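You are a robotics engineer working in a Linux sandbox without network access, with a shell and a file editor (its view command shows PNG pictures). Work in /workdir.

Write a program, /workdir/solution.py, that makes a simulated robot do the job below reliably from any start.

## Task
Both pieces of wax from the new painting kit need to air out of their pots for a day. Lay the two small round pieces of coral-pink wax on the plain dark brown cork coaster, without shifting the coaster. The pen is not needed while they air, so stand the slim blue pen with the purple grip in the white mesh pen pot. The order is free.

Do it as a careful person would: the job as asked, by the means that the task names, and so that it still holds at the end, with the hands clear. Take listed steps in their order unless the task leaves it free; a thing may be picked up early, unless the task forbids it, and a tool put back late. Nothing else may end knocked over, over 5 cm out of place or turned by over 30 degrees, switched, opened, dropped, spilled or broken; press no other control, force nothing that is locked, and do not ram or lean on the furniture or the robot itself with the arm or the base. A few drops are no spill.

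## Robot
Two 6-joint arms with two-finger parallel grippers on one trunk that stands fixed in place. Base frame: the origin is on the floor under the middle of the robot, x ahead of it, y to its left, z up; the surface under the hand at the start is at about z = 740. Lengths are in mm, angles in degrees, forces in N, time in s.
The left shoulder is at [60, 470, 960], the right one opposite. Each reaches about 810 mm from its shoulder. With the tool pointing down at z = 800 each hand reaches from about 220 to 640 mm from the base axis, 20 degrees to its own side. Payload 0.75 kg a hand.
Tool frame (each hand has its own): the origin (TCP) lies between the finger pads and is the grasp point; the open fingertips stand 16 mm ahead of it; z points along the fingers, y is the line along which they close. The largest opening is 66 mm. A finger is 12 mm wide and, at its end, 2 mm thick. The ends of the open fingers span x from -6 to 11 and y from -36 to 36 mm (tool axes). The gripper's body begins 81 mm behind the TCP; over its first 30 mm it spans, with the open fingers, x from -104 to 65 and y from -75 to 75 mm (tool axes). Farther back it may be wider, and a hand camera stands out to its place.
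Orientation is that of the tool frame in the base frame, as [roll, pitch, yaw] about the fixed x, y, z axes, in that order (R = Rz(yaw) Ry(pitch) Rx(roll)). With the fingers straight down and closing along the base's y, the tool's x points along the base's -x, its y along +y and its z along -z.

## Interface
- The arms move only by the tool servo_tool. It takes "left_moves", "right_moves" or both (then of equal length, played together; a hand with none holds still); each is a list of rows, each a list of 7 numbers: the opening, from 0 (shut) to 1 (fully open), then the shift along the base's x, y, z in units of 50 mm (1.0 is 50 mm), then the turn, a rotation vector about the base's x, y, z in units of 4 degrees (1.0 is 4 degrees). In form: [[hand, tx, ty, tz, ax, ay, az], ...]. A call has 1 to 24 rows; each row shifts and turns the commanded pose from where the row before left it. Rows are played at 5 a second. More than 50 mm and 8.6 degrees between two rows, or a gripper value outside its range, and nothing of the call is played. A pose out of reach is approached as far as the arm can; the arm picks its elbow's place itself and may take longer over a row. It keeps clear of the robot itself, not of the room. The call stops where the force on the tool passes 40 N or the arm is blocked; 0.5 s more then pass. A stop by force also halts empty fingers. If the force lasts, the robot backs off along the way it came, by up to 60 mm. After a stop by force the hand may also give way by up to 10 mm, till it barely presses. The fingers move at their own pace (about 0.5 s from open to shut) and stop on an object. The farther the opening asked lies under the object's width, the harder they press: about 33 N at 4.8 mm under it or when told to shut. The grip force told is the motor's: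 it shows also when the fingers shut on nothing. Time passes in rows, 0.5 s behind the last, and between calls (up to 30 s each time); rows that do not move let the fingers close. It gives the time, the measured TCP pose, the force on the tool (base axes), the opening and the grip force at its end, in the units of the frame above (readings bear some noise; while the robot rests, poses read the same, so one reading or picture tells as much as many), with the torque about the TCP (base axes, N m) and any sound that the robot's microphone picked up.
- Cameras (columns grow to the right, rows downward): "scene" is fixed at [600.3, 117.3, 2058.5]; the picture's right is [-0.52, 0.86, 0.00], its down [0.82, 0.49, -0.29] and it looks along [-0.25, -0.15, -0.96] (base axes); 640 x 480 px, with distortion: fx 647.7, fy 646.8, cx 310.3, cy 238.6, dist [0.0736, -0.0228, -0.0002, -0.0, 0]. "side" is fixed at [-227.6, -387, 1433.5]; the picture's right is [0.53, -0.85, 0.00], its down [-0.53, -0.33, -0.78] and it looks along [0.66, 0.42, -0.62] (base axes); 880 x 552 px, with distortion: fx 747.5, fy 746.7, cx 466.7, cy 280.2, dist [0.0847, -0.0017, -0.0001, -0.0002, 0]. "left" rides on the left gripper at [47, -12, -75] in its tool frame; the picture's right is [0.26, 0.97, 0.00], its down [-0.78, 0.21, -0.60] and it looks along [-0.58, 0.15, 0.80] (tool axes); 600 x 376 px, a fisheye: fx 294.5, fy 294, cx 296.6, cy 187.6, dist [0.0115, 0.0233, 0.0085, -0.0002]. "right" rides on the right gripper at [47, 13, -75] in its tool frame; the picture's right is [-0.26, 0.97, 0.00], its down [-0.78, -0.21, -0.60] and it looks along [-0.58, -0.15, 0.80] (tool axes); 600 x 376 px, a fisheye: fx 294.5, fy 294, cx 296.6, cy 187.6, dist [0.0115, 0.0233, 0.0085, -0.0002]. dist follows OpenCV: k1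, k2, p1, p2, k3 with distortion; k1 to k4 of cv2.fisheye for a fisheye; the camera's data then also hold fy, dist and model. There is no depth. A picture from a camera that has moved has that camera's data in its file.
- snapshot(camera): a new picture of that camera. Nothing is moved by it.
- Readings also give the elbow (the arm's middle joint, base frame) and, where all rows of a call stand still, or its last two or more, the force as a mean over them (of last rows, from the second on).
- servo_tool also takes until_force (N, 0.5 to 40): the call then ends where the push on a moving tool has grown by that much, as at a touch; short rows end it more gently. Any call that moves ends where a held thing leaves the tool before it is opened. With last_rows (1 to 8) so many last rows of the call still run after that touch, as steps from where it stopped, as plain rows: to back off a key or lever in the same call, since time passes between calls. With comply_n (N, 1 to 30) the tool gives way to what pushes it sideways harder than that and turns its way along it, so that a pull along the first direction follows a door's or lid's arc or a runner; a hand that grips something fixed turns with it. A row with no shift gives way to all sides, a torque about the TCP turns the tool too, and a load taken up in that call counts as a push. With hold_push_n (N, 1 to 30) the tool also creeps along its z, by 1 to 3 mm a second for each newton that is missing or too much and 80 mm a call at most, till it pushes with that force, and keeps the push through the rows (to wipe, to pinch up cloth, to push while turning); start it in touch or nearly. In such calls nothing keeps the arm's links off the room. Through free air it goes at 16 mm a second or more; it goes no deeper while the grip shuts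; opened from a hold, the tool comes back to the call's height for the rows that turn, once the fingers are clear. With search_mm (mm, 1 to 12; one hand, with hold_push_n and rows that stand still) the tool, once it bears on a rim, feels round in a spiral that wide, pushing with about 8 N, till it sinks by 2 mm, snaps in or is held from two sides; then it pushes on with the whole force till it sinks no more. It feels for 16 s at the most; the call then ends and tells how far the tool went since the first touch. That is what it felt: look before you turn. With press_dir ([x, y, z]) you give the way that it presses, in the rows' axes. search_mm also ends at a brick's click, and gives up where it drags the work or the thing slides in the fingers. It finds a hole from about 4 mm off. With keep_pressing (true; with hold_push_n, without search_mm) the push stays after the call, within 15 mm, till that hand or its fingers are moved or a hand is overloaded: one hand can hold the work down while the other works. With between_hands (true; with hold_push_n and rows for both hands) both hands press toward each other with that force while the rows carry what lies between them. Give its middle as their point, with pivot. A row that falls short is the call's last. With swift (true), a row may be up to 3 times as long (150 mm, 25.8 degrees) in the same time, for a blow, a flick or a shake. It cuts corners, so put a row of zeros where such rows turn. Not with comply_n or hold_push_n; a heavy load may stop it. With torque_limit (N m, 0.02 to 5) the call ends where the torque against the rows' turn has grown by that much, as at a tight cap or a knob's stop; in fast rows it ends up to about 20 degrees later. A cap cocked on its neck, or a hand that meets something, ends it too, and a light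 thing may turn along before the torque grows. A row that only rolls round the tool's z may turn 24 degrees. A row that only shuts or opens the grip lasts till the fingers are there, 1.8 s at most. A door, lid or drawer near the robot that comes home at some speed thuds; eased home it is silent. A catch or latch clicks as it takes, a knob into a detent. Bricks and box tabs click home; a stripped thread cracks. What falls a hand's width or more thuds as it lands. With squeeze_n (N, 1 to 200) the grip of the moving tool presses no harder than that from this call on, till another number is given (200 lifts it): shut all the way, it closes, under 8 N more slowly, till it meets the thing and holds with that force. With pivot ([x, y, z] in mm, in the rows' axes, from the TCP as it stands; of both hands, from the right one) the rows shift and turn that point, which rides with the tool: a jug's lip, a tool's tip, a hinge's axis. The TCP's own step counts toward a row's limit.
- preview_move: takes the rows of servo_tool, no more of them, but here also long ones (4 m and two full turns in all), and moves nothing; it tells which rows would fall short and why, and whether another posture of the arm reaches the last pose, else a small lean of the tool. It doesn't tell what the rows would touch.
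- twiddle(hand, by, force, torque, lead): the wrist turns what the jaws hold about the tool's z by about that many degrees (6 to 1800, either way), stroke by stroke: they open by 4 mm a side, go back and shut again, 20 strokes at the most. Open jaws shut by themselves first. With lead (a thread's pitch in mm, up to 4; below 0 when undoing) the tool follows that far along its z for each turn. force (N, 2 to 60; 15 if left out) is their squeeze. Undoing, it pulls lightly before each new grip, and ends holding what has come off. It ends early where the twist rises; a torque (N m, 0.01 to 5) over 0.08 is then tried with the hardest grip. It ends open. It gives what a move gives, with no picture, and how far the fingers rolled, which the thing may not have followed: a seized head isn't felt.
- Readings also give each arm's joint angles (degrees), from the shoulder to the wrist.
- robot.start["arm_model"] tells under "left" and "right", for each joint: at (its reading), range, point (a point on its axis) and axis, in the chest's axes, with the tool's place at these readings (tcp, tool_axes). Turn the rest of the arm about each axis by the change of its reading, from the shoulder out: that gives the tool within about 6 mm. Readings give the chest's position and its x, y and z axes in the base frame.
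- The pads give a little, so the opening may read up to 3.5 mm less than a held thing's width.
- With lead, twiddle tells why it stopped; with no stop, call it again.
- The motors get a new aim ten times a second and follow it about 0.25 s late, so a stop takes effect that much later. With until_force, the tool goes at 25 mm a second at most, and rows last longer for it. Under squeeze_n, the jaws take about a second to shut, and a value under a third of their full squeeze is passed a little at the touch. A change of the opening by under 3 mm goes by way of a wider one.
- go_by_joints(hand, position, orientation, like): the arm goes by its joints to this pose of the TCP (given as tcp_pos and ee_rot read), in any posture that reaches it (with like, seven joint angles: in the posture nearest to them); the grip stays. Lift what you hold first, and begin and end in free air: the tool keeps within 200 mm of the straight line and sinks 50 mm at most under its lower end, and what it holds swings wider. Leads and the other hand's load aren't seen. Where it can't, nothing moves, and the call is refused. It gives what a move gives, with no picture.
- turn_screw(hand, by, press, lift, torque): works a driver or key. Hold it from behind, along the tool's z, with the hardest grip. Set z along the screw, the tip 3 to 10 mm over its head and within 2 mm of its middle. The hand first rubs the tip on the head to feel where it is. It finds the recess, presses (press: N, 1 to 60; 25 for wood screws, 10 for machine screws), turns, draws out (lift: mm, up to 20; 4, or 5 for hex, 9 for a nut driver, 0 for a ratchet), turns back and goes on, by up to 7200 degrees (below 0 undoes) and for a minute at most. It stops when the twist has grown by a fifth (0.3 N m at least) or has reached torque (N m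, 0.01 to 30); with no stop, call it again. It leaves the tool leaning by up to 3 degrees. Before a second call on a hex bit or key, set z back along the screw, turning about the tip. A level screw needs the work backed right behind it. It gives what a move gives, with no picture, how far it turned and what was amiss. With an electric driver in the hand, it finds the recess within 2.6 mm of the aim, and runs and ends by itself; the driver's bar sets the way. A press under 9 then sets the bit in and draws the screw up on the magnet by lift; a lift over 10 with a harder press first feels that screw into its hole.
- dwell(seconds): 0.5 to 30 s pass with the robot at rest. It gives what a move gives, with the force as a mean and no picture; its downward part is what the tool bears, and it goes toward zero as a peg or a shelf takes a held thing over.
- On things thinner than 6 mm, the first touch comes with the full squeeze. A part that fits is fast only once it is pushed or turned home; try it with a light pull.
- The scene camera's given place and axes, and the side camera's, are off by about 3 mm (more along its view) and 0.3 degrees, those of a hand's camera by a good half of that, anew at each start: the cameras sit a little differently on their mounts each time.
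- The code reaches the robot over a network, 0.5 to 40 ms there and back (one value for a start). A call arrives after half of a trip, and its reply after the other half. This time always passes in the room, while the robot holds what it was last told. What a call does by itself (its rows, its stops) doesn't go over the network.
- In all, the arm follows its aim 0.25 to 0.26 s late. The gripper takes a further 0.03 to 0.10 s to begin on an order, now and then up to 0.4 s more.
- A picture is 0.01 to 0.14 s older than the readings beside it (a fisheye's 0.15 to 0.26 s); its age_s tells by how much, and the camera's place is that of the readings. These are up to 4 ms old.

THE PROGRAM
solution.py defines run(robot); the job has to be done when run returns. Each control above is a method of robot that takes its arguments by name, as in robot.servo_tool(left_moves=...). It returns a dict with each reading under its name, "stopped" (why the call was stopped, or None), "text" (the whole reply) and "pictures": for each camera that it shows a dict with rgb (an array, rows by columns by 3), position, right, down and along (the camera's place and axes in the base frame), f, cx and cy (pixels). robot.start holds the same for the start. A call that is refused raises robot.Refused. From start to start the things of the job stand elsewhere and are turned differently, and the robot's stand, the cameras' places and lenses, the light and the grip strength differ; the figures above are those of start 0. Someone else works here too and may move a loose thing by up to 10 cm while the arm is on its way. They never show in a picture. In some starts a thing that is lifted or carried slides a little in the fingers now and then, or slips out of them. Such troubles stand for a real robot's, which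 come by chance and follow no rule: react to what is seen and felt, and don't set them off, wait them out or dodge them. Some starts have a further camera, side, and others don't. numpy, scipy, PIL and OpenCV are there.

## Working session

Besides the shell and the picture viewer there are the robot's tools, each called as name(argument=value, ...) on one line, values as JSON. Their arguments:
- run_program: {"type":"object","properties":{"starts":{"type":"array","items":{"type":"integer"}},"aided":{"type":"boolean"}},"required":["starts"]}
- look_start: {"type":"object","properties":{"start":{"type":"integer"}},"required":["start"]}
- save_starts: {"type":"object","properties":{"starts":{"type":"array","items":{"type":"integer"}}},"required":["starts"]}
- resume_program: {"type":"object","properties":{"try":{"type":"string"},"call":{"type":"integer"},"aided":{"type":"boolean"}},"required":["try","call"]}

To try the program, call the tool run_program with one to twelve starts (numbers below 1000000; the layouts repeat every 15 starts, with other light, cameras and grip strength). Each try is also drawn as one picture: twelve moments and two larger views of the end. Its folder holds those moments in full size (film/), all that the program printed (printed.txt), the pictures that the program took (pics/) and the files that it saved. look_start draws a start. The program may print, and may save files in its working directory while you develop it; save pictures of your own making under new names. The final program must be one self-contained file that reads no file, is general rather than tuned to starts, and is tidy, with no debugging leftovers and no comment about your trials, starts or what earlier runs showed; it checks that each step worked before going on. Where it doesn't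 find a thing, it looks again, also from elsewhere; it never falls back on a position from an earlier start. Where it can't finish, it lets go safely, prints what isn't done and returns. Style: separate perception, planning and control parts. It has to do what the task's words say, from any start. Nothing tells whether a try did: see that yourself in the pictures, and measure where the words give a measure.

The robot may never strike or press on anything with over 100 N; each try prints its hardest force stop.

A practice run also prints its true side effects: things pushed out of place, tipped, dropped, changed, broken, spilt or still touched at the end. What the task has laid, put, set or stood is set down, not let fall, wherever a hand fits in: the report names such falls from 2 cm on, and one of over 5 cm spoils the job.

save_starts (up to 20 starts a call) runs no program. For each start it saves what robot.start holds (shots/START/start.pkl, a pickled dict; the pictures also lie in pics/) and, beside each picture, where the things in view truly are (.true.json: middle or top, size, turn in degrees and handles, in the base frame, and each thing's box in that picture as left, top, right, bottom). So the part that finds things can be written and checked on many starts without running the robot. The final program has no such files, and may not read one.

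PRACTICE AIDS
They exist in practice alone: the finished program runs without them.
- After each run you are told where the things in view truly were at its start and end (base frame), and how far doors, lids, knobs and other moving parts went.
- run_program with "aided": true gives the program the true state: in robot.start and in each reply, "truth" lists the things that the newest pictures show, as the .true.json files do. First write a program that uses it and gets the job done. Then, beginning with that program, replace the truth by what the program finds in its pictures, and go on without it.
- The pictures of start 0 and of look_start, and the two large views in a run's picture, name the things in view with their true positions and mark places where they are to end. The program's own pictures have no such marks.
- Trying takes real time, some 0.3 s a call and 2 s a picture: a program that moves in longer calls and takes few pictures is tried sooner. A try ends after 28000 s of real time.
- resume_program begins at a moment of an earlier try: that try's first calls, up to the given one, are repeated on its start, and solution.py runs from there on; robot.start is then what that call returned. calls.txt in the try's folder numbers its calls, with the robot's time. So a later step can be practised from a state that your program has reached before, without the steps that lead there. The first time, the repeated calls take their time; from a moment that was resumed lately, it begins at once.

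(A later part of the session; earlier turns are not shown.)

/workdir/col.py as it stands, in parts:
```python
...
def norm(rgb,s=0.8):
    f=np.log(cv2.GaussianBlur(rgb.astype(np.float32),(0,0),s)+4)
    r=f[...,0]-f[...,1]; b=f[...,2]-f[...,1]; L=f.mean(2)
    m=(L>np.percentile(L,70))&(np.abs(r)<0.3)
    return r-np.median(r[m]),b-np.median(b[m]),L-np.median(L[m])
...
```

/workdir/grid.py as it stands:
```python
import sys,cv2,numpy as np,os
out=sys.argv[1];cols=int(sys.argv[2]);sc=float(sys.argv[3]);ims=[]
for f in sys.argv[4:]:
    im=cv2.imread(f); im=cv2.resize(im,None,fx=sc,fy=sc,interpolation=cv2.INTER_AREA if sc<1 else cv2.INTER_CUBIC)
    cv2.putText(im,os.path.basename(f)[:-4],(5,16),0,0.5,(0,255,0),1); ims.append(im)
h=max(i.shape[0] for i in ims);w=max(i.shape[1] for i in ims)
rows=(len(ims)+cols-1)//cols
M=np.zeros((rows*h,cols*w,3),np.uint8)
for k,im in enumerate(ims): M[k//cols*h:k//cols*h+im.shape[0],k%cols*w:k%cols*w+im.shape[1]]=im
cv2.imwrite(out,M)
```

```bash
cd /workdir && ls runs/003_start0/pics/*.png | wc -l; ls runs/003_start0/pics/*.png | head -40; python3 grid.py v/a.png 3 0.7 $(ls runs/003_start0/pics/*right.png | sed -n '2,10p'); cat runs/003_start0/printed.txt | head -80
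```

```text
45
runs/003_start0/pics/000_left.png
runs/003_start0/pics/000_right.png
runs/003_start0/pics/000_scene.png
runs/003_start0/pics/000_side.png
runs/003_start0/pics/004_scene.png
runs/003_start0/pics/006_right.png
runs/003_start0/pics/008_right.png
runs/003_start0/pics/011_right.png
runs/003_start0/pics/013_right.png
runs/003_start0/pics/015_right.png
runs/003_start0/pics/018_right.png
runs/003_start0/pics/020_right.png
runs/003_start0/pics/022_right.png
runs/003_start0/pics/024_right.png
runs/003_start0/pics/027_right.png
runs/003_start0/pics/029_right.png
runs/003_start0/pics/031_right.png
runs/003_start0/pics/034_right.png
runs/003_start0/pics/036_right.png
runs/003_start0/pics/042_right.png
runs/003_start0/pics/047_right.png
runs/003_start0/pics/053_right.png
runs/003_start0/pics/059_right.png
runs/003_start0/pics/064_right.png
runs/003_start0/pics/070_right.png
runs/003_start0/pics/093_right.png
runs/003_start0/pics/114_left.png
runs/003_start0/pics/116_left.png
runs/003_start0/pics/119_left.png
runs/003_start0/pics/121_left.png
runs/003_start0/pics/123_left.png
runs/003_start0/pics/126_left.png
runs/003_start0/pics/128_left.png
runs/003_start0/pics/130_left.png
runs/003_start0/pics/132_left.png
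runs/003_start0/pics/135_left.png
runs/003_start0/pics/137_left.png
runs/003_start0/pics/139_left.png
runs/003_start0/pics/145_left.png
runs/003_start0/pics/150_left.png
park l 3.2 cmd [ 300.  470. 1000.] err [2.1 0.2 8. ] q [ -1. -21. 121.   1.  80.  -1.] qe [ 0.71 -0.25  1.76 -0.81 -1.72  0.75] F [13.2, -1.9, 2.3] 
park r 5.5 cmd [ 300. -470. 1000.] err [1.3 1.  3.6] q [ -0. -21. 122.   1.  79.  -0.] qe [ 0.26 -0.32  0.96 -0.61 -0.95  0.37] F [14.1, 1.7, 3.1] 
big r 7.9 cmd [ 332. -223.  912.] err [-4.9 -4.7  5.2] q [ 42.   7. 109.   1.  65. -13.] qe [ 0.47  1.5  -0.96 -0.86 -0.68  0.7 ] F [-9.9, -9.0, 0.3] 
big r 9.7 cmd [ 319. -204.  933.] err [-0.8 -1.2 -4.5] q [ 46.   5. 110.  -1.  62.  15.] qe [ 0.29 -0.61 -0.1  -0.51 -0.15  0.35] F [10.6, 9.6, -2.8] 
big r 11.1 cmd [ 365. -161.  926.] err [-4.2 -1.2  2.2] q [45. 18. 91.  0. 72.  5.] qe [-0.11  1.01 -1.1  -0.4   0.39  0.02] F [-11.8, -12.8, -3.4] 
big r 13.2 cmd [ 323. -100.  932.] err [-1.5 -3.3  3.1] q [55. 21. 85. -0. 74. 57.] qe [-0.12  0.88 -0.78  0.5  -0.02 -0.42] F [-10.9, -16.0, -3.3] 
big r 15.4 cmd [ 365. -122.  939.] err [-2.4 -1.2  2.2] q [48. 33. 66.  2. 96.  5.] qe [ 0.19  0.65 -0.7  -0.7   0.06 -0.05] F [-16.0, -16.1, -4.5] 
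big r 17.4 cmd [ 361. -161.  922.] err [-0.8 -1.  -9. ] q [42. 27. 81.  8. 85. 32.] qe [-0.07 -1.23  0.05  0.22 -0.16  0.13] F [15.8, 15.4, -0.7] 
big r 19.0 cmd [332. -97. 950.] err [-0.9 -4.7 -7.8] q [52. 27. 74.  4. 86. 26.] qe [ 0.46 -0.17 -1.34 -0.44  0.45 -0.1 ] F [-5.3, -7.7, -7.3] 
big r 20.6 cmd [388. -86. 942.] err [-2.7 -3.2  2. ] q [50. 28. 71. -2. 77. 40.] qe [ 0.02  0.95 -1.2  -0.06  0.23  0.57] F [-13.7, -15.9, -2.5] 
big r 22.4 cmd [ 350. -208.  947.] err [ 1.8  0.9 -5.9] q [40. 18. 90.  4. 84. 19.] qe [ 0.08 -1.18  0.49 -0.02 -0.04  0.17] F [14.4, 12.8, -1.5] 
big r 23.7 cmd [ 331. -157.  960.] err [ 0.5 -4.8  2.6] q [45. 18. 86.  7. 85. 39.] qe [ 0.41  0.95 -0.89  0.21  0.27  0.25] F [-12.9, -12.8, -4.7] 
big r 25.9 cmd [ 356. -198.  915.] err [-0.6 -1.7 -6.5] q [ 42.  14. 101.   1.  65.  -4.] qe [ 0.48 -1.09  0.23 -0.78 -0.57  0.87] F [10.8, 12.4, -1.3] 
big r 27.5 cmd [ 271. -208.  969.] err [ 1.9 -1.2 -0.3] q [ 50.   2. 106.   1.  77.   5.] qe [ 0.6  -0.27  0.25 -0.38 -0.31  0.83] F [11.2, 12.2, 0.1] 
big r 29.3 cmd [298. -81. 952.] err [-0.6 -4.1  2.6] q [55. 27. 73.  6. 90. 35.] qe [ 0.07  1.06 -1.18  0.38  0.35 -0.13] F [-12.2, -17.7, -4.2] 
big r 30.6 cmd [ 299. -112.  951.] err [ 1.3 -0.4 -9.7] q [53. 26. 77.  6. 91. 24.] qe [ 0.26 -1.1  -0.27 -0.18  0.53  0.36] F [10.1, 14.7, -0.8] 
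j0 r 31.6 cmd [ 280. -100.  951.] err [  2.   -1.8 -10.3] q [56. 26. 77.  6. 91. 24.] qe [ 0.38 -1.06 -0.44 -0.06  0.51  0.3 ] F [11.8, 16.3, 0.1] 
j0 r 32.8 cmd [ 318. -125.  951.] err [  1.3  -1.2 -10.1] q [50. 26. 77.  6. 91. 24.] qe [ 0.3  -1.08 -0.36 -0.15  0.49  0.31] F [9.3, 12.8, -1.3] 
j0 r 33.9 cmd [ 280. -100.  951.] err [ 0.9 -2.5 -9. ] q [56. 26. 77.  6. 91. 24.] qe [ 0.25 -0.97 -0.37  0.06  0.08  0.36] F [-3.5, -6.5, -7.3] 
j0 r 34.8 cmd [ 299. -112.  951.] err [-1.6 -0.1 -8.3] q [54. 26. 77.  6. 91. 24.] qe [-0.15 -1.05 -0.11 -0.02 -0.08  0.04] F [-1.2, -0.6, -5.4] 
j1 r 35.8 cmd [ 299. -113.  929.] err [-0.6  0.2  8.5] q [54. 27. 77.  6. 91. 24.] qe [-0.05  1.2  -0.13 -0.07 -0.05 -0.07] F [2.1, 4.1, 6.3] 
j1 r 37.0 cmd [ 299. -112.  974.] err [ -1.5  -0.5 -10.9] q [54. 23. 77.  6. 91. 24.] qe [-0.07 -1.39 -0.15 -0.1  -0.25 -0.06] F [0.7, 2.5, -8.2] 
j1 r 38.1 cmd [ 299. -113.  929.] err [-0.4 -0.6  6.8] q [54. 27. 77.  6. 91. 24.] qe [ 0.07  1.02 -0.22 -0.16 -0.07  0.09] F [-3.8, -3.5, 2.4] 
j1 r 39.0 cmd [ 299. -112.  951.] err [ -1.4  -1.7 -11.3] q [54. 27. 77.  6. 92. 24.] qe [ 0.02 -1.4  -0.23 -0.06 -0.24  0.16] F [5.6, 7.4, -3.5] 
j2 r 40.0 cmd [ 291. -123.  938.] err [-0.3 -0.9 -8. ] q [53. 26. 80.  6. 91. 24.] qe [ 0.08 -1.14  0.02 -0.08 -0.17 -0.05] F [13.9, 17.7, -0.4] 
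j2 r 41.1 cmd [ 307. -102.  965.] err [ -2.2  -2.8 -12.4] q [54. 26. 74.  6. 91. 24.] qe [-0.04 -1.3  -0.58  0.04 -0.29 -0.08] F [-0.6, -1.0, -7.5] 
j2 r 42.0 cmd [ 291. -123.  938.] err [-1.  -2.1 -8.2] q [53. 26. 80.  6. 91. 24.] qe [ 0.04 -0.85 -0.47  0.04  0.09 -0.06] F [13.8, 18.7, 0.6] 
j2 r 43.0 cmd [ 299. -112.  951.] err [ -3.3  -4.7 -12.7] q [54. 26. 78.  6. 91. 24.] qe [ 0.02 -0.87 -1.4   0.01  0.25 -0.05] F [-1.1, -1.1, -7.5] 
j3 r 43.9 cmd [ 291. -106.  952.] err [ -3.   -3.8 -11.9] q [54. 26. 78.  9. 91. 24.] qe [ 0.02 -0.87 -1.22 -0.09  0.25 -0.14] F [1.4, 0.8, -7.0] 
j3 r 44.9 cmd [ 308. -119.  950.] err [-3.2 -2.2 -9.2] q [54. 26. 78.  3. 91. 24.] qe [ 0.01 -0.84 -0.71 -0.39 -0.08 -0.03] F [0.7, 1.3, -5.2] 
j3 r 45.8 cmd [ 291. -106.  952.] err [-1.5 -3.2 -8.9] q [53. 26. 77.  9. 91. 24.] qe [ 0.04 -0.83 -0.63  0.13 -0.14 -0.21] F [0.6, -0.3, -7.1] 
j3 r 46.8 cmd [ 299. -112.  951.] err [-2.3 -2.6 -8.6] q [53. 26. 77.  6. 91. 24.] qe [ 0.11 -0.78 -0.68 -0.3  -0.09 -0.07] F [2.5, 3.6, -4.3] 
j4 r 47.7 cmd [ 293. -120.  954.] err [-1.1 -1.9 -8.6] q [53. 26. 77.  6. 94. 24.] qe [ 0.07 -0.77 -0.66 -0.09  0.27 -0.14] F [1.8, 0.4, -6.8] 
j4 r 48.7 cmd [ 306. -104.  949.] err [-1.7 -2.8 -7.9] q [53. 26. 77.  6. 88. 24.] qe [ 0.11 -0.71 -0.57 -0.13 -0.16 -0.08] F [2.0, 1.7, -4.4] 
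j4 r 49.6 cmd [ 293. -120.  954.] err [-0.4 -1.4 -7.3] q [53. 26. 77.  6. 94. 24.] qe [ 0.11 -0.72 -0.45 -0.09  0.23 -0.14] F [0.2, -0.1, -6.0] 
j4 r 50.6 cmd [ 299. -112.  951.] err [-1.4 -2.4 -6.7] q [53. 26. 77.  6. 92. 24.] qe [ 0.1  -0.74 -0.34 -0.11 -0.33 -0.02] F [-0.4, -1.2, -3.4] 
j5 r 51.5 cmd [ 299. -112.  951.] err [-0.7 -1.4 -6.7] q [53. 26. 77.  6. 91. 27.] qe [ 0.1  -0.69 -0.35 -0.13  0.04  0.09] F [3.0, 3.9, -3.6] 
j5 r 52.5 cmd [ 299. -112.  951.] err [-0.9 -1.2 -6.4] q [53. 26. 77.  6. 91. 21.] qe [ 0.08 -0.65 -0.36 -0.17  0.07 -0.23] F [5.3, 6.7, -1.5] 
j5 r 53.4 cmd [ 299. -112.  951.] err [-0.5 -1.6 -6.5] q [53. 26. 77.  6. 91. 27.] qe [ 0.09 -0.63 -0.38 -0.02  0.08 -0.03] F [2.7, 5.4, -1.7] 
j5 r 54.4 cmd [ 299. -112.  951.] err [-0.5 -1.5 -6.3] q [53. 26. 77.  6. 91. 24.] qe [ 0.07 -0.62 -0.36  0.01  0.06 -0.34] F [2.2, 1.4, -2.6] 
park r 57.0 cmd [ 300. -400. 1000.] err [ 2.5 -0.2  3.3] q [ 16. -19. 120.   0.  79.  15.] qe [ 0.47 -0.4   0.98 -0.35 -0.7   0.74] F [12.8, 4.9, 5.0] 
 r 59.7 cmd [260. -90. 900.] err [ 0.8 -5.3  2.9] q [62. 18. 96.  0. 66. 22.] qe [ 0.54  1.09 -1.09 -0.26  0.21  0.35] F [-6.1, -12.1, -0.4] 
dn r 62.0 cmd [260. -90. 775.] err [ 1.6 -1.8  7.5] q [ 62.  31. 102.   0.  46.  22.] qe [ 0.36  1.56 -1.09 -0.18  0.55  0.39] F [2.0, 3.3, 5.1] 
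dn r 62.8 cmd [260. -90. 772.] err [ 0.8 -2.5  6.9] q [ 62.  31. 102.   0.  46.  22.] qe [ 0.28  1.56 -1.25 -0.1   0.58  0.26] F [1.2, 0.7, 4.9] 
dn r 63.5 cmd [260. -90. 769.] err [ 1.2 -2.1  7.4] q [ 62.  32. 102.   0.  45.  22.] qe [ 0.29  1.6  -1.2  -0.05  0.59  0.22] F [1.8, 2.2, 5.7] 
dn r 64.3 cmd [260. -90. 766.] err [ 1.1 -2.   7.1] q [ 62.  32. 102.   0.  45.  22.] qe [ 0.27  1.55 -1.21 -0.05  0.64  0.21] F [1.6, 1.7, 4.9] 
dn r 65.0 cmd [260. -90. 763.] err [ 1.  -2.2  7.3] q [ 62.  32. 102.   0.  44.  22.] qe [ 0.27  1.61 -1.28 -0.05  0.65  0.21] F [2.1, 1.8, 5.4] 
dn r 65.7 cmd [260. -90. 760.] err [ 0.9 -2.3  7.3] q [ 62.  33. 102.   0.  44.  22.] qe [ 0.28  1.59 -1.24 -0.1   0.54  0.36] F [0.1, 0.0, 5.0] 
dn r 66.5 cmd [260. -90. 757.] err [ 0.7 -2.5  7.4] q [ 62.  33. 102.   0.  44.  22.] qe [ 0.29  1.6  -1.24 -0.16  0.44  0.41] F [1.2, 0.3, 4.8] 
dn r 67.2 cmd [260. -90. 754.] err [ 0.8 -2.5  7.3] q [ 62.  34. 102.   0.  43.  22.] qe [ 0.28  1.62 -1.33 -0.11  0.6   0.36] F [1.1, 1.6, 6.1] 
dn r 68.0 cmd [260. -90. 751.] err [ 0.9 -2.3  7.7] q [ 62.  34. 102.   0.  43.  22.] qe [ 0.28  1.65 -1.28 -0.11  0.52  0.36] F [1.4, -0.2, 5.2] 
dn r 68.7 cmd [260. -90. 748.] err [ 0.7 -2.9  7.7] q [ 62.  34. 102.   0.  42.  22.] qe [ 0.32  1.69 -1.38 -0.16  0.48  0.44] F [0.9, 0.4, 5.2] 
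dn r 69.4 cmd [260. -90. 745.] err [ 0.4 -2.8  9.6] q [ 62.  35. 102.   0.  42.  22.] qe [ 0.27  1.96 -1.41 -0.16  0.25  0.4 ] F [-3.0, -5.1, 12.8] 
dn r 70.2 cmd [260. -90. 742.] err [ 0.5 -2.7 12.5] q [ 62.  35. 102.   0.  42.  22.] qe [ 0.28  2.35 -1.41 -0.16 -0.14  0.4 ] F [-3.0, -6.0, 20.1] 
dn r 70.9 cmd [260. -90. 739.] err [ 0.6 -2.6 15.6] q [ 62.  35. 102.   0.  42.  22.] qe [ 0.27  2.8  -1.49 -0.1  -0.41  0.14] F [-6.3, -9.8, 27.0] 
dn r 71.7 cmd [260. -90. 736.] err [ 0.6 -2.6 18.6] q [ 62.  35. 102.   0.  42.  22.] qe [ 0.27  3.22 -1.54 -0.1  -0.79  0.14] F [-5.4, -9.6, 31.5] 
dn r 72.4 cmd [260. -90. 733.] err [ 0.8 -2.5 21.6] q [ 62.  35. 102.   0.  42.  22.] qe [ 0.28  3.62 -1.54 -0.1  -1.19  0.06] F [-5.5, -8.3, 37.6] 
dn r 73.2 cmd [260. -90. 730.] err [ 0.4 -2.7 24.4] q [ 62.  35. 102.   0.  42.  22.] qe [ 0.26  4.02 -1.6  -0.15 -1.62 -0.12] F [-2.4, -4.5, 1.5] stopped in row 1 (right hand): the force on the tool passed its limit at 51 N (the readings are from after the stop); the commanded pose is now the measured one
up r 74.0 cmd [260. -90. 733.] err [ 0.1 -3.9 21.4] q [ 62.  35. 102.   0.  43.  22.] qe [ 0.25  3.64 -1.62  0.01 -1.47 -0.15] F [0.1, 0.0, -4.1] 
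up r 74.8 cmd [260. -90. 736.] err [-0.4 -4.6 18.4] q [ 62.  35. 102.   0.  43.  22.] qe [ 0.25  3.18 -1.51 -0.02 -1.45 -0.13] F [0.2, 1.1, -4.7] 
up r 75.5 cmd [260. -90. 739.] err [-1.2 -5.7 15.6] q [ 62.  35. 102.   0.  43.  22.] qe [ 0.25  2.78 -1.45 -0.11 -1.52 -0.07] F [2.3, 3.0, -7.0] 
up r 76.2 cmd [260. -90. 742.] err [-1.8 -6.6 13.4] q [ 62.  34. 102.   0.  44.  22.] qe [ 0.25  2.47 -1.41 -0.14 -1.56 -0.05] F [1.8, 5.7, -10.3] 
up r 77.0 cmd [260. -90. 745.] err [-1.9 -6.5 13.5] q [ 62.  34. 102.   0.  44.  22.] qe [ 0.21  2.51 -1.46 -0.09 -1.46 -0.13] F [2.8, 6.5, -9.2] 
up r 77.7 cmd [260. -90. 748.] err [-1.8 -6.7 13.3] q [ 62.  34. 102.   0.  45.  22.] qe [ 0.25  2.45 -1.38 -0.14 -1.57 -0.05] F [2.3, 5.5, -9.7] 
up r 78.5 cmd [260. -90. 751.] err [-1.8 -6.6 12.9] q [ 62.  33. 102.   0.  45.  22.] qe [ 0.25  2.38 -1.33 -0.14 -1.55 -0.05] F [2.1, 4.4, -10.3] 
up r 79.2 cmd [260. -90. 754.] err [-2.  -7.  12.8] q [ 62.  33. 102.   0.  46.  22.] qe [ 0.22  2.36 -1.31 -0.06 -1.68 -0.13] F [0.1, 1.7, -9.6] 
up r 79.9 cmd [260. -90. 757.] err [-1.9 -6.9 12.6] q [ 62.  33. 102.   0.  46.  22.] qe [ 0.23  2.31 -1.25 -0.06 -1.69 -0.13] F [1.0, 3.6, -9.4] 
up r 80.7 cmd [260. -90. 760.] err [-2.  -7.  12.5] q [ 62.  32. 102.   0.  46.  22.] qe [ 0.22  2.3  -1.26 -0.06 -1.67 -0.13] F [0.3, 2.3, -9.6] 
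up r 81.4 cmd [260. -90. 763.] err [-2.3 -7.2 11.6] q [ 62.  32. 102.   0.  47.  22.] qe [ 0.22  2.18 -1.25 -0.11 -1.66 -0.1 ] F [0.0, 1.1, -9.1] 
up r 82.2 cmd [260. -90. 766.] err [-2.4 -7.1 12. ] q [ 62.  32. 102.   0.  47.  22.] qe [ 0.2   2.22 -1.21 -0.11 -1.73 -0.12] F [0.9, 1.7, -9.6] 
up r 82.9 cmd [260. -90. 769.] err [-2.2 -7.4 12.3] q [ 62.  31. 102.   0.  48.  22.] qe [ 0.24  2.27 -1.23 -0.11 -1.77 -0.08] F [-0.7, 0.4, -9.2] 
up r 83.6 cmd [260. -90. 772.] err [-2.4 -7.8 11.7] q [ 62.  31. 102.   0.  48.  22.] qe [ 0.24  2.14 -1.13 -0.09 -1.96 -0.1 ] F [-1.9, -3.7, -9.6] 
 r 85.6 cmd [260. -90. 950.] err [ 1.2  0.  13.6] q [62. 16. 87.  0. 78. 22.] qe [ 0.2   0.02  2.65 -0.12 -3.49  0.02] F [-1.6, -1.0, -9.2] 
park r 88.5 cmd [ 300. -470. 1000.] err [ 1.8  1.2 25.5] q [ -0. -22. 119.   1.  83.  -0.] qe [ 0.38  0.73  4.34 -0.81 -4.68  0.48] F [-0.8, 0.8, -8.9] 
big l 91.7 cmd [281.  46. 972.] err [-1.   2.7  5.1] q [60. 28. 67.  5. 90. 44.] qe [ 0.06  0.85 -0.42 -0.01 -0.3  -0.07] F [-11.3, 21.1, -6.8] 
big l 93.0 cmd [263.  88. 974.] err [-1.3 -0.9 -4.2] q [57. 22. 79. 10. 88. 55.] qe [-0.24 -1.12  0.8   0.08 -1.01 -0.66] F [11.5, -19.1, 1.9] 
unreach [352.4  -6.  961.5]
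big l 94.8 cmd [269. 122. 913.] err [ 0.1  1.1 -3.3] q [58. 16. 98.  1. 68. 30.] qe [ 0.41 -0.76  0.42 -0.69 -0.76  0.04] F [10.2, -15.6, -1.1] 
big l 96.8 cmd [357. -21. 932.] err [0.2 3.2 2.3] q [58. 53. 29.  0. 98. 32.] qe [ 0.31  1.02 -1.54 -0.36  0.32 -0.06] F [-17.8, 31.5, -7.2] 
unreach [319.  -36.7 950.7]
```

View /workdir/v/a.png

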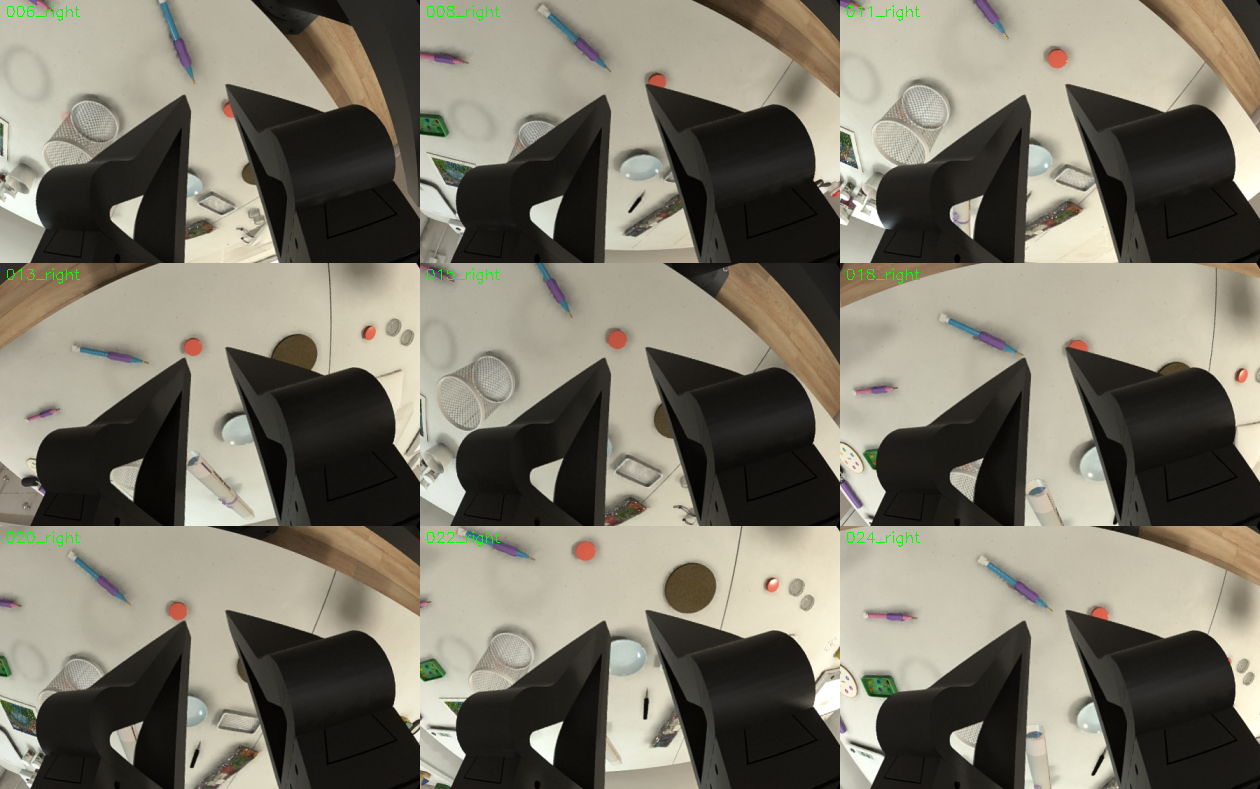

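```bash
cd /workdir && python3 - <<'E'
import pickle,numpy as np
for i in range(20):
    s=pickle.load(open(f'shots/{i}/start.pkl','rb'))
    m=s['arm_model']['right'];p=np.array(m['point'])
    print(i,s['chest position'],np.abs(np.array(s['chest axes'])-np.eye(3)).max(),[round(float(np.linalg.norm(a-b)),1) for a,b in((p[1],p[3]),(p[3],p[5]),(p[5],np.array(m['tcp'])))],p[1],list(s['pictures']),s['left_tcp_pos'],s['right_tcp_pos'],s['right_ee_rot'])
E
grep -h -i "stopped\|short" runs/*/printed.txt | cut -c1-400 | sed 's/.*F \[[^]]*\]//' | sort | uniq -c | head
```

```text
0 [0.0, 0.2, 959.9] 0.0 [305.9, 299.9, 199.7] [  60. -470.    0.] ['scene', 'right', 'left', 'side'] [411.8, 68.9, 954.0] [412.7, -241.2, 994.6] [-179.6, -0.5, -179.9]
1 [0.1, 0.0, 960.1] 0.0002 [305.9, 300.0, 199.7] [  60. -470.    0.] ['scene', 'right', 'left', 'side'] [332.8, 120.0, 998.7] [403.3, -292.1, 1051.5] [-179.6, -0.5, -179.9]
2 [0.1, 0.1, 959.8] 0.0002 [305.8, 300.0, 199.8] [  60. -470.    0.] ['scene', 'right', 'left', 'side'] [375.7, 260.0, 1045.8] [329.7, -128.7, 983.9] [-179.4, -0.4, 180.0]
3 [-0.2, 0.1, 960.2] 0.0002 [305.8, 300.1, 199.7] [  60. -470.    0.] ['scene', 'right', 'left', 'side'] [335.4, 114.3, 994.6] [357.9, -216.9, 997.9] [-179.6, -0.3, -179.9]
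4 [0.2, -0.0, 959.9] 0.0002 [305.9, 300.0, 199.7] [  60. -470.    0.] ['scene', 'right', 'left', 'side'] [346.9, 233.7, 1051.9] [401.9, -112.3, 950.7] [-179.3, -0.7, 180.0]
5 [0.2, 0.0, 960.2] 0.0 [305.9, 300.1, 199.7] [  60. -470.    0.] ['scene', 'right', 'left', 'side'] [339.5, 101.4, 1000.3] [365.8, -203.1, 1032.9] [-179.6, -0.3, -180.0]
6 [0.1, -0.0, 959.9] 0.0002 [305.8, 299.9, 199.7] [  60. -470.    0.] ['scene', 'right', 'left', 'side'] [382.8, 168.2, 960.0] [377.5, -179.8, 969.1] [-179.6, -0.5, -179.9]
7 [0.0, -0.1, 959.9] 0.0 [305.9, 300.0, 199.7] [  60. -470.    0.] ['scene', 'right', 'left', 'side'] [314.2, 162.8, 1052.6] [334.1, -117.5, 1015.3] [-179.5, -0.3, -179.9]
8 [0.0, 0.1, 960.2] 0.0002 [305.9, 300.0, 199.8] [  60. -470.    0.] ['scene', 'right', 'left', 'side'] [374.9, 184.8, 956.1] [375.6, -183.7, 1004.7] [-179.5, -0.5, 180.0]
9 [-0.1, -0.1, 960.2] 0.0002 [305.8, 299.9, 199.8] [  60. -470.    0.] ['scene', 'right', 'left', 'side'] [342.6, 92.6, 1045.7] [353.3, -223.6, 963.8] [-179.5, -0.3, -179.8]
10 [-0.0, -0.1, 960.1] 0.0002 [305.8, 300.0, 199.8] [  60. -470.    0.] ['scene', 'right', 'left', 'side'] [396.5, 132.6, 972.0] [354.0, -222.1, 1051.1] [-179.7, -0.5, -180.0]
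11 [0.0, 0.1, 960.0] 0.0002 [305.8, 300.0, 199.8] [  60. -470.    0.] ['scene', 'right', 'left', 'side'] [334.6, 116.0, 1005.6] [311.4, -168.1, 1054.1] [-179.6, -0.4, -179.9]
12 [-0.1, -0.1, 960.1] 0.0002 [305.9, 299.9, 199.7] [  60. -470.    0.] ['scene', 'right', 'left', 'side'] [388.4, 154.8, 961.8] [333.2, -118.7, 1025.3] [-179.4, -0.5, -180.0]
13 [0.1, -0.3, 960.0] 0.0002 [305.9, 299.9, 199.7] [  60. -470.    0.] ['scene', 'right', 'left', 'side'] [381.0, 171.4, 956.7] [400.8, -117.6, 965.5] [-179.4, -0.6, -180.0]
14 [-0.2, -0.2, 960.0] 0.0002 [305.9, 300.0, 199.7] [  60. -470.    0.] ['scene', 'right', 'left', 'side'] [372.5, 190.5, 961.7] [327.0, -136.6, 1036.8] [-179.5, -0.4, -179.9]
15 [0.0, 0.0, 960.0] 0.0 [305.9, 299.9, 199.8] [  60. -470.    0.] ['scene', 'right', 'left', 'side'] [284.0, 57.8, 1042.0] [392.4, -221.6, 965.2] [-179.6, -0.4, -180.0]
16 [-0.2, -0.2, 960.1] 0.0002 [305.8, 300.0, 199.8] [  60. -470.    0.] ['scene', 'right', 'left', 'side'] [346.6, 70.8, 974.6] [400.3, -280.7, 1037.3] [-179.6, -0.5, -179.9]
17 [0.0, -0.1, 959.9] 0.0 [305.9, 300.0, 199.7] [  60. -470.    0.] ['scene', 'right', 'left', 'side'] [350.3, 228.8, 996.3] [336.8, -109.5, 1039.3] [-179.3, -0.4, -179.9]
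18 [-0.2, -0.1, 960.0] 0.0 [305.9, 300.0, 199.8] [  60. -470.    0.] ['scene', 'right', 'left', 'side'] [345.4, 76.6, 966.9] [436.1, -266.3, 998.2] [-179.6, -0.4, -179.9]
19 [0.1, 0.0, 959.9] 0.0002 [305.8, 300.1, 199.7] [  60. -470.    0.] ['scene', 'right', 'left', 'side'] [473.5, 363.0, 974.8] [351.5, -37.2, 986.1] [-179.3, -0.5, -179.9]
      1     print(tag,s.h[0],s.r['clock'],'cmd',s.p.round(),'err',(p-s.p).round(1),'q',qr.round(),'qe',s.q-qi,'F',s.r[s.h+'_force'],s.r['stopped'] or '')
      1  op 40.0 0.1 stopped in row 7 (right hand): the force on the tool changed by as much as was asked; the commanded pose now lies on the row's line, as far along as the tool got []
      1  stopped in row 1 (left hand): the force on the tool passed its limit at 44 N (the readings are from after the stop); the commanded pose is now the measured one
      2  stopped in row 1 (left hand): the force on the tool passed its limit at 48 N (the readings are from after the stop); the commanded pose is now the measured one
      2  stopped in row 1 (right hand): the force on the tool passed its limit at 45 N (the readings are from after the stop); the commanded pose is now the measured one
      1  stopped in row 1 (right hand): the force on the tool passed its limit at 51 N (the readings are from after the stop); the commanded pose is now the measured one
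      1 dict_keys(['stopped', 'text', 'clock', 'left_tcp_pos', 'left_ee_rot', 'left_force', 'left_mean force', 'left_torque', 'left_opening', 'left_finger_force', 'left_joint angles', 'left_elbow', 'right_tcp_pos', 'right_ee_rot', 'right_force', 'right_mean force', 'right_torque', 'right_opening', 'right_finger_force', 'right_joint angles', 'right_elbow', "right joints allow a turn about the tool's z of",
      1 dict_keys(['stopped', 'text', 'taken', 'truth', 'pictures'])
      1 stopped in row 7 (right hand): the force on the tool changed by as much as was asked; the commanded pose now lies on the row's line, as far along as the tool got
      1 {'stopped': None, 'text': 'right hand would fall short: row 1, 2 (row 1: the arm is stretched; short by 46.0 mm and 0.0 degrees; no clear posture reaches the last pose from here)', 'right hand would fall short': 'row 1, 2 (row 1: the arm is stretched; short by 46.0 mm and 0.0 degrees; no clear posture reaches the last pose from here)', 'truth': [{'name': 'piece of pink wax', 'centre': [420.0, 184.
```

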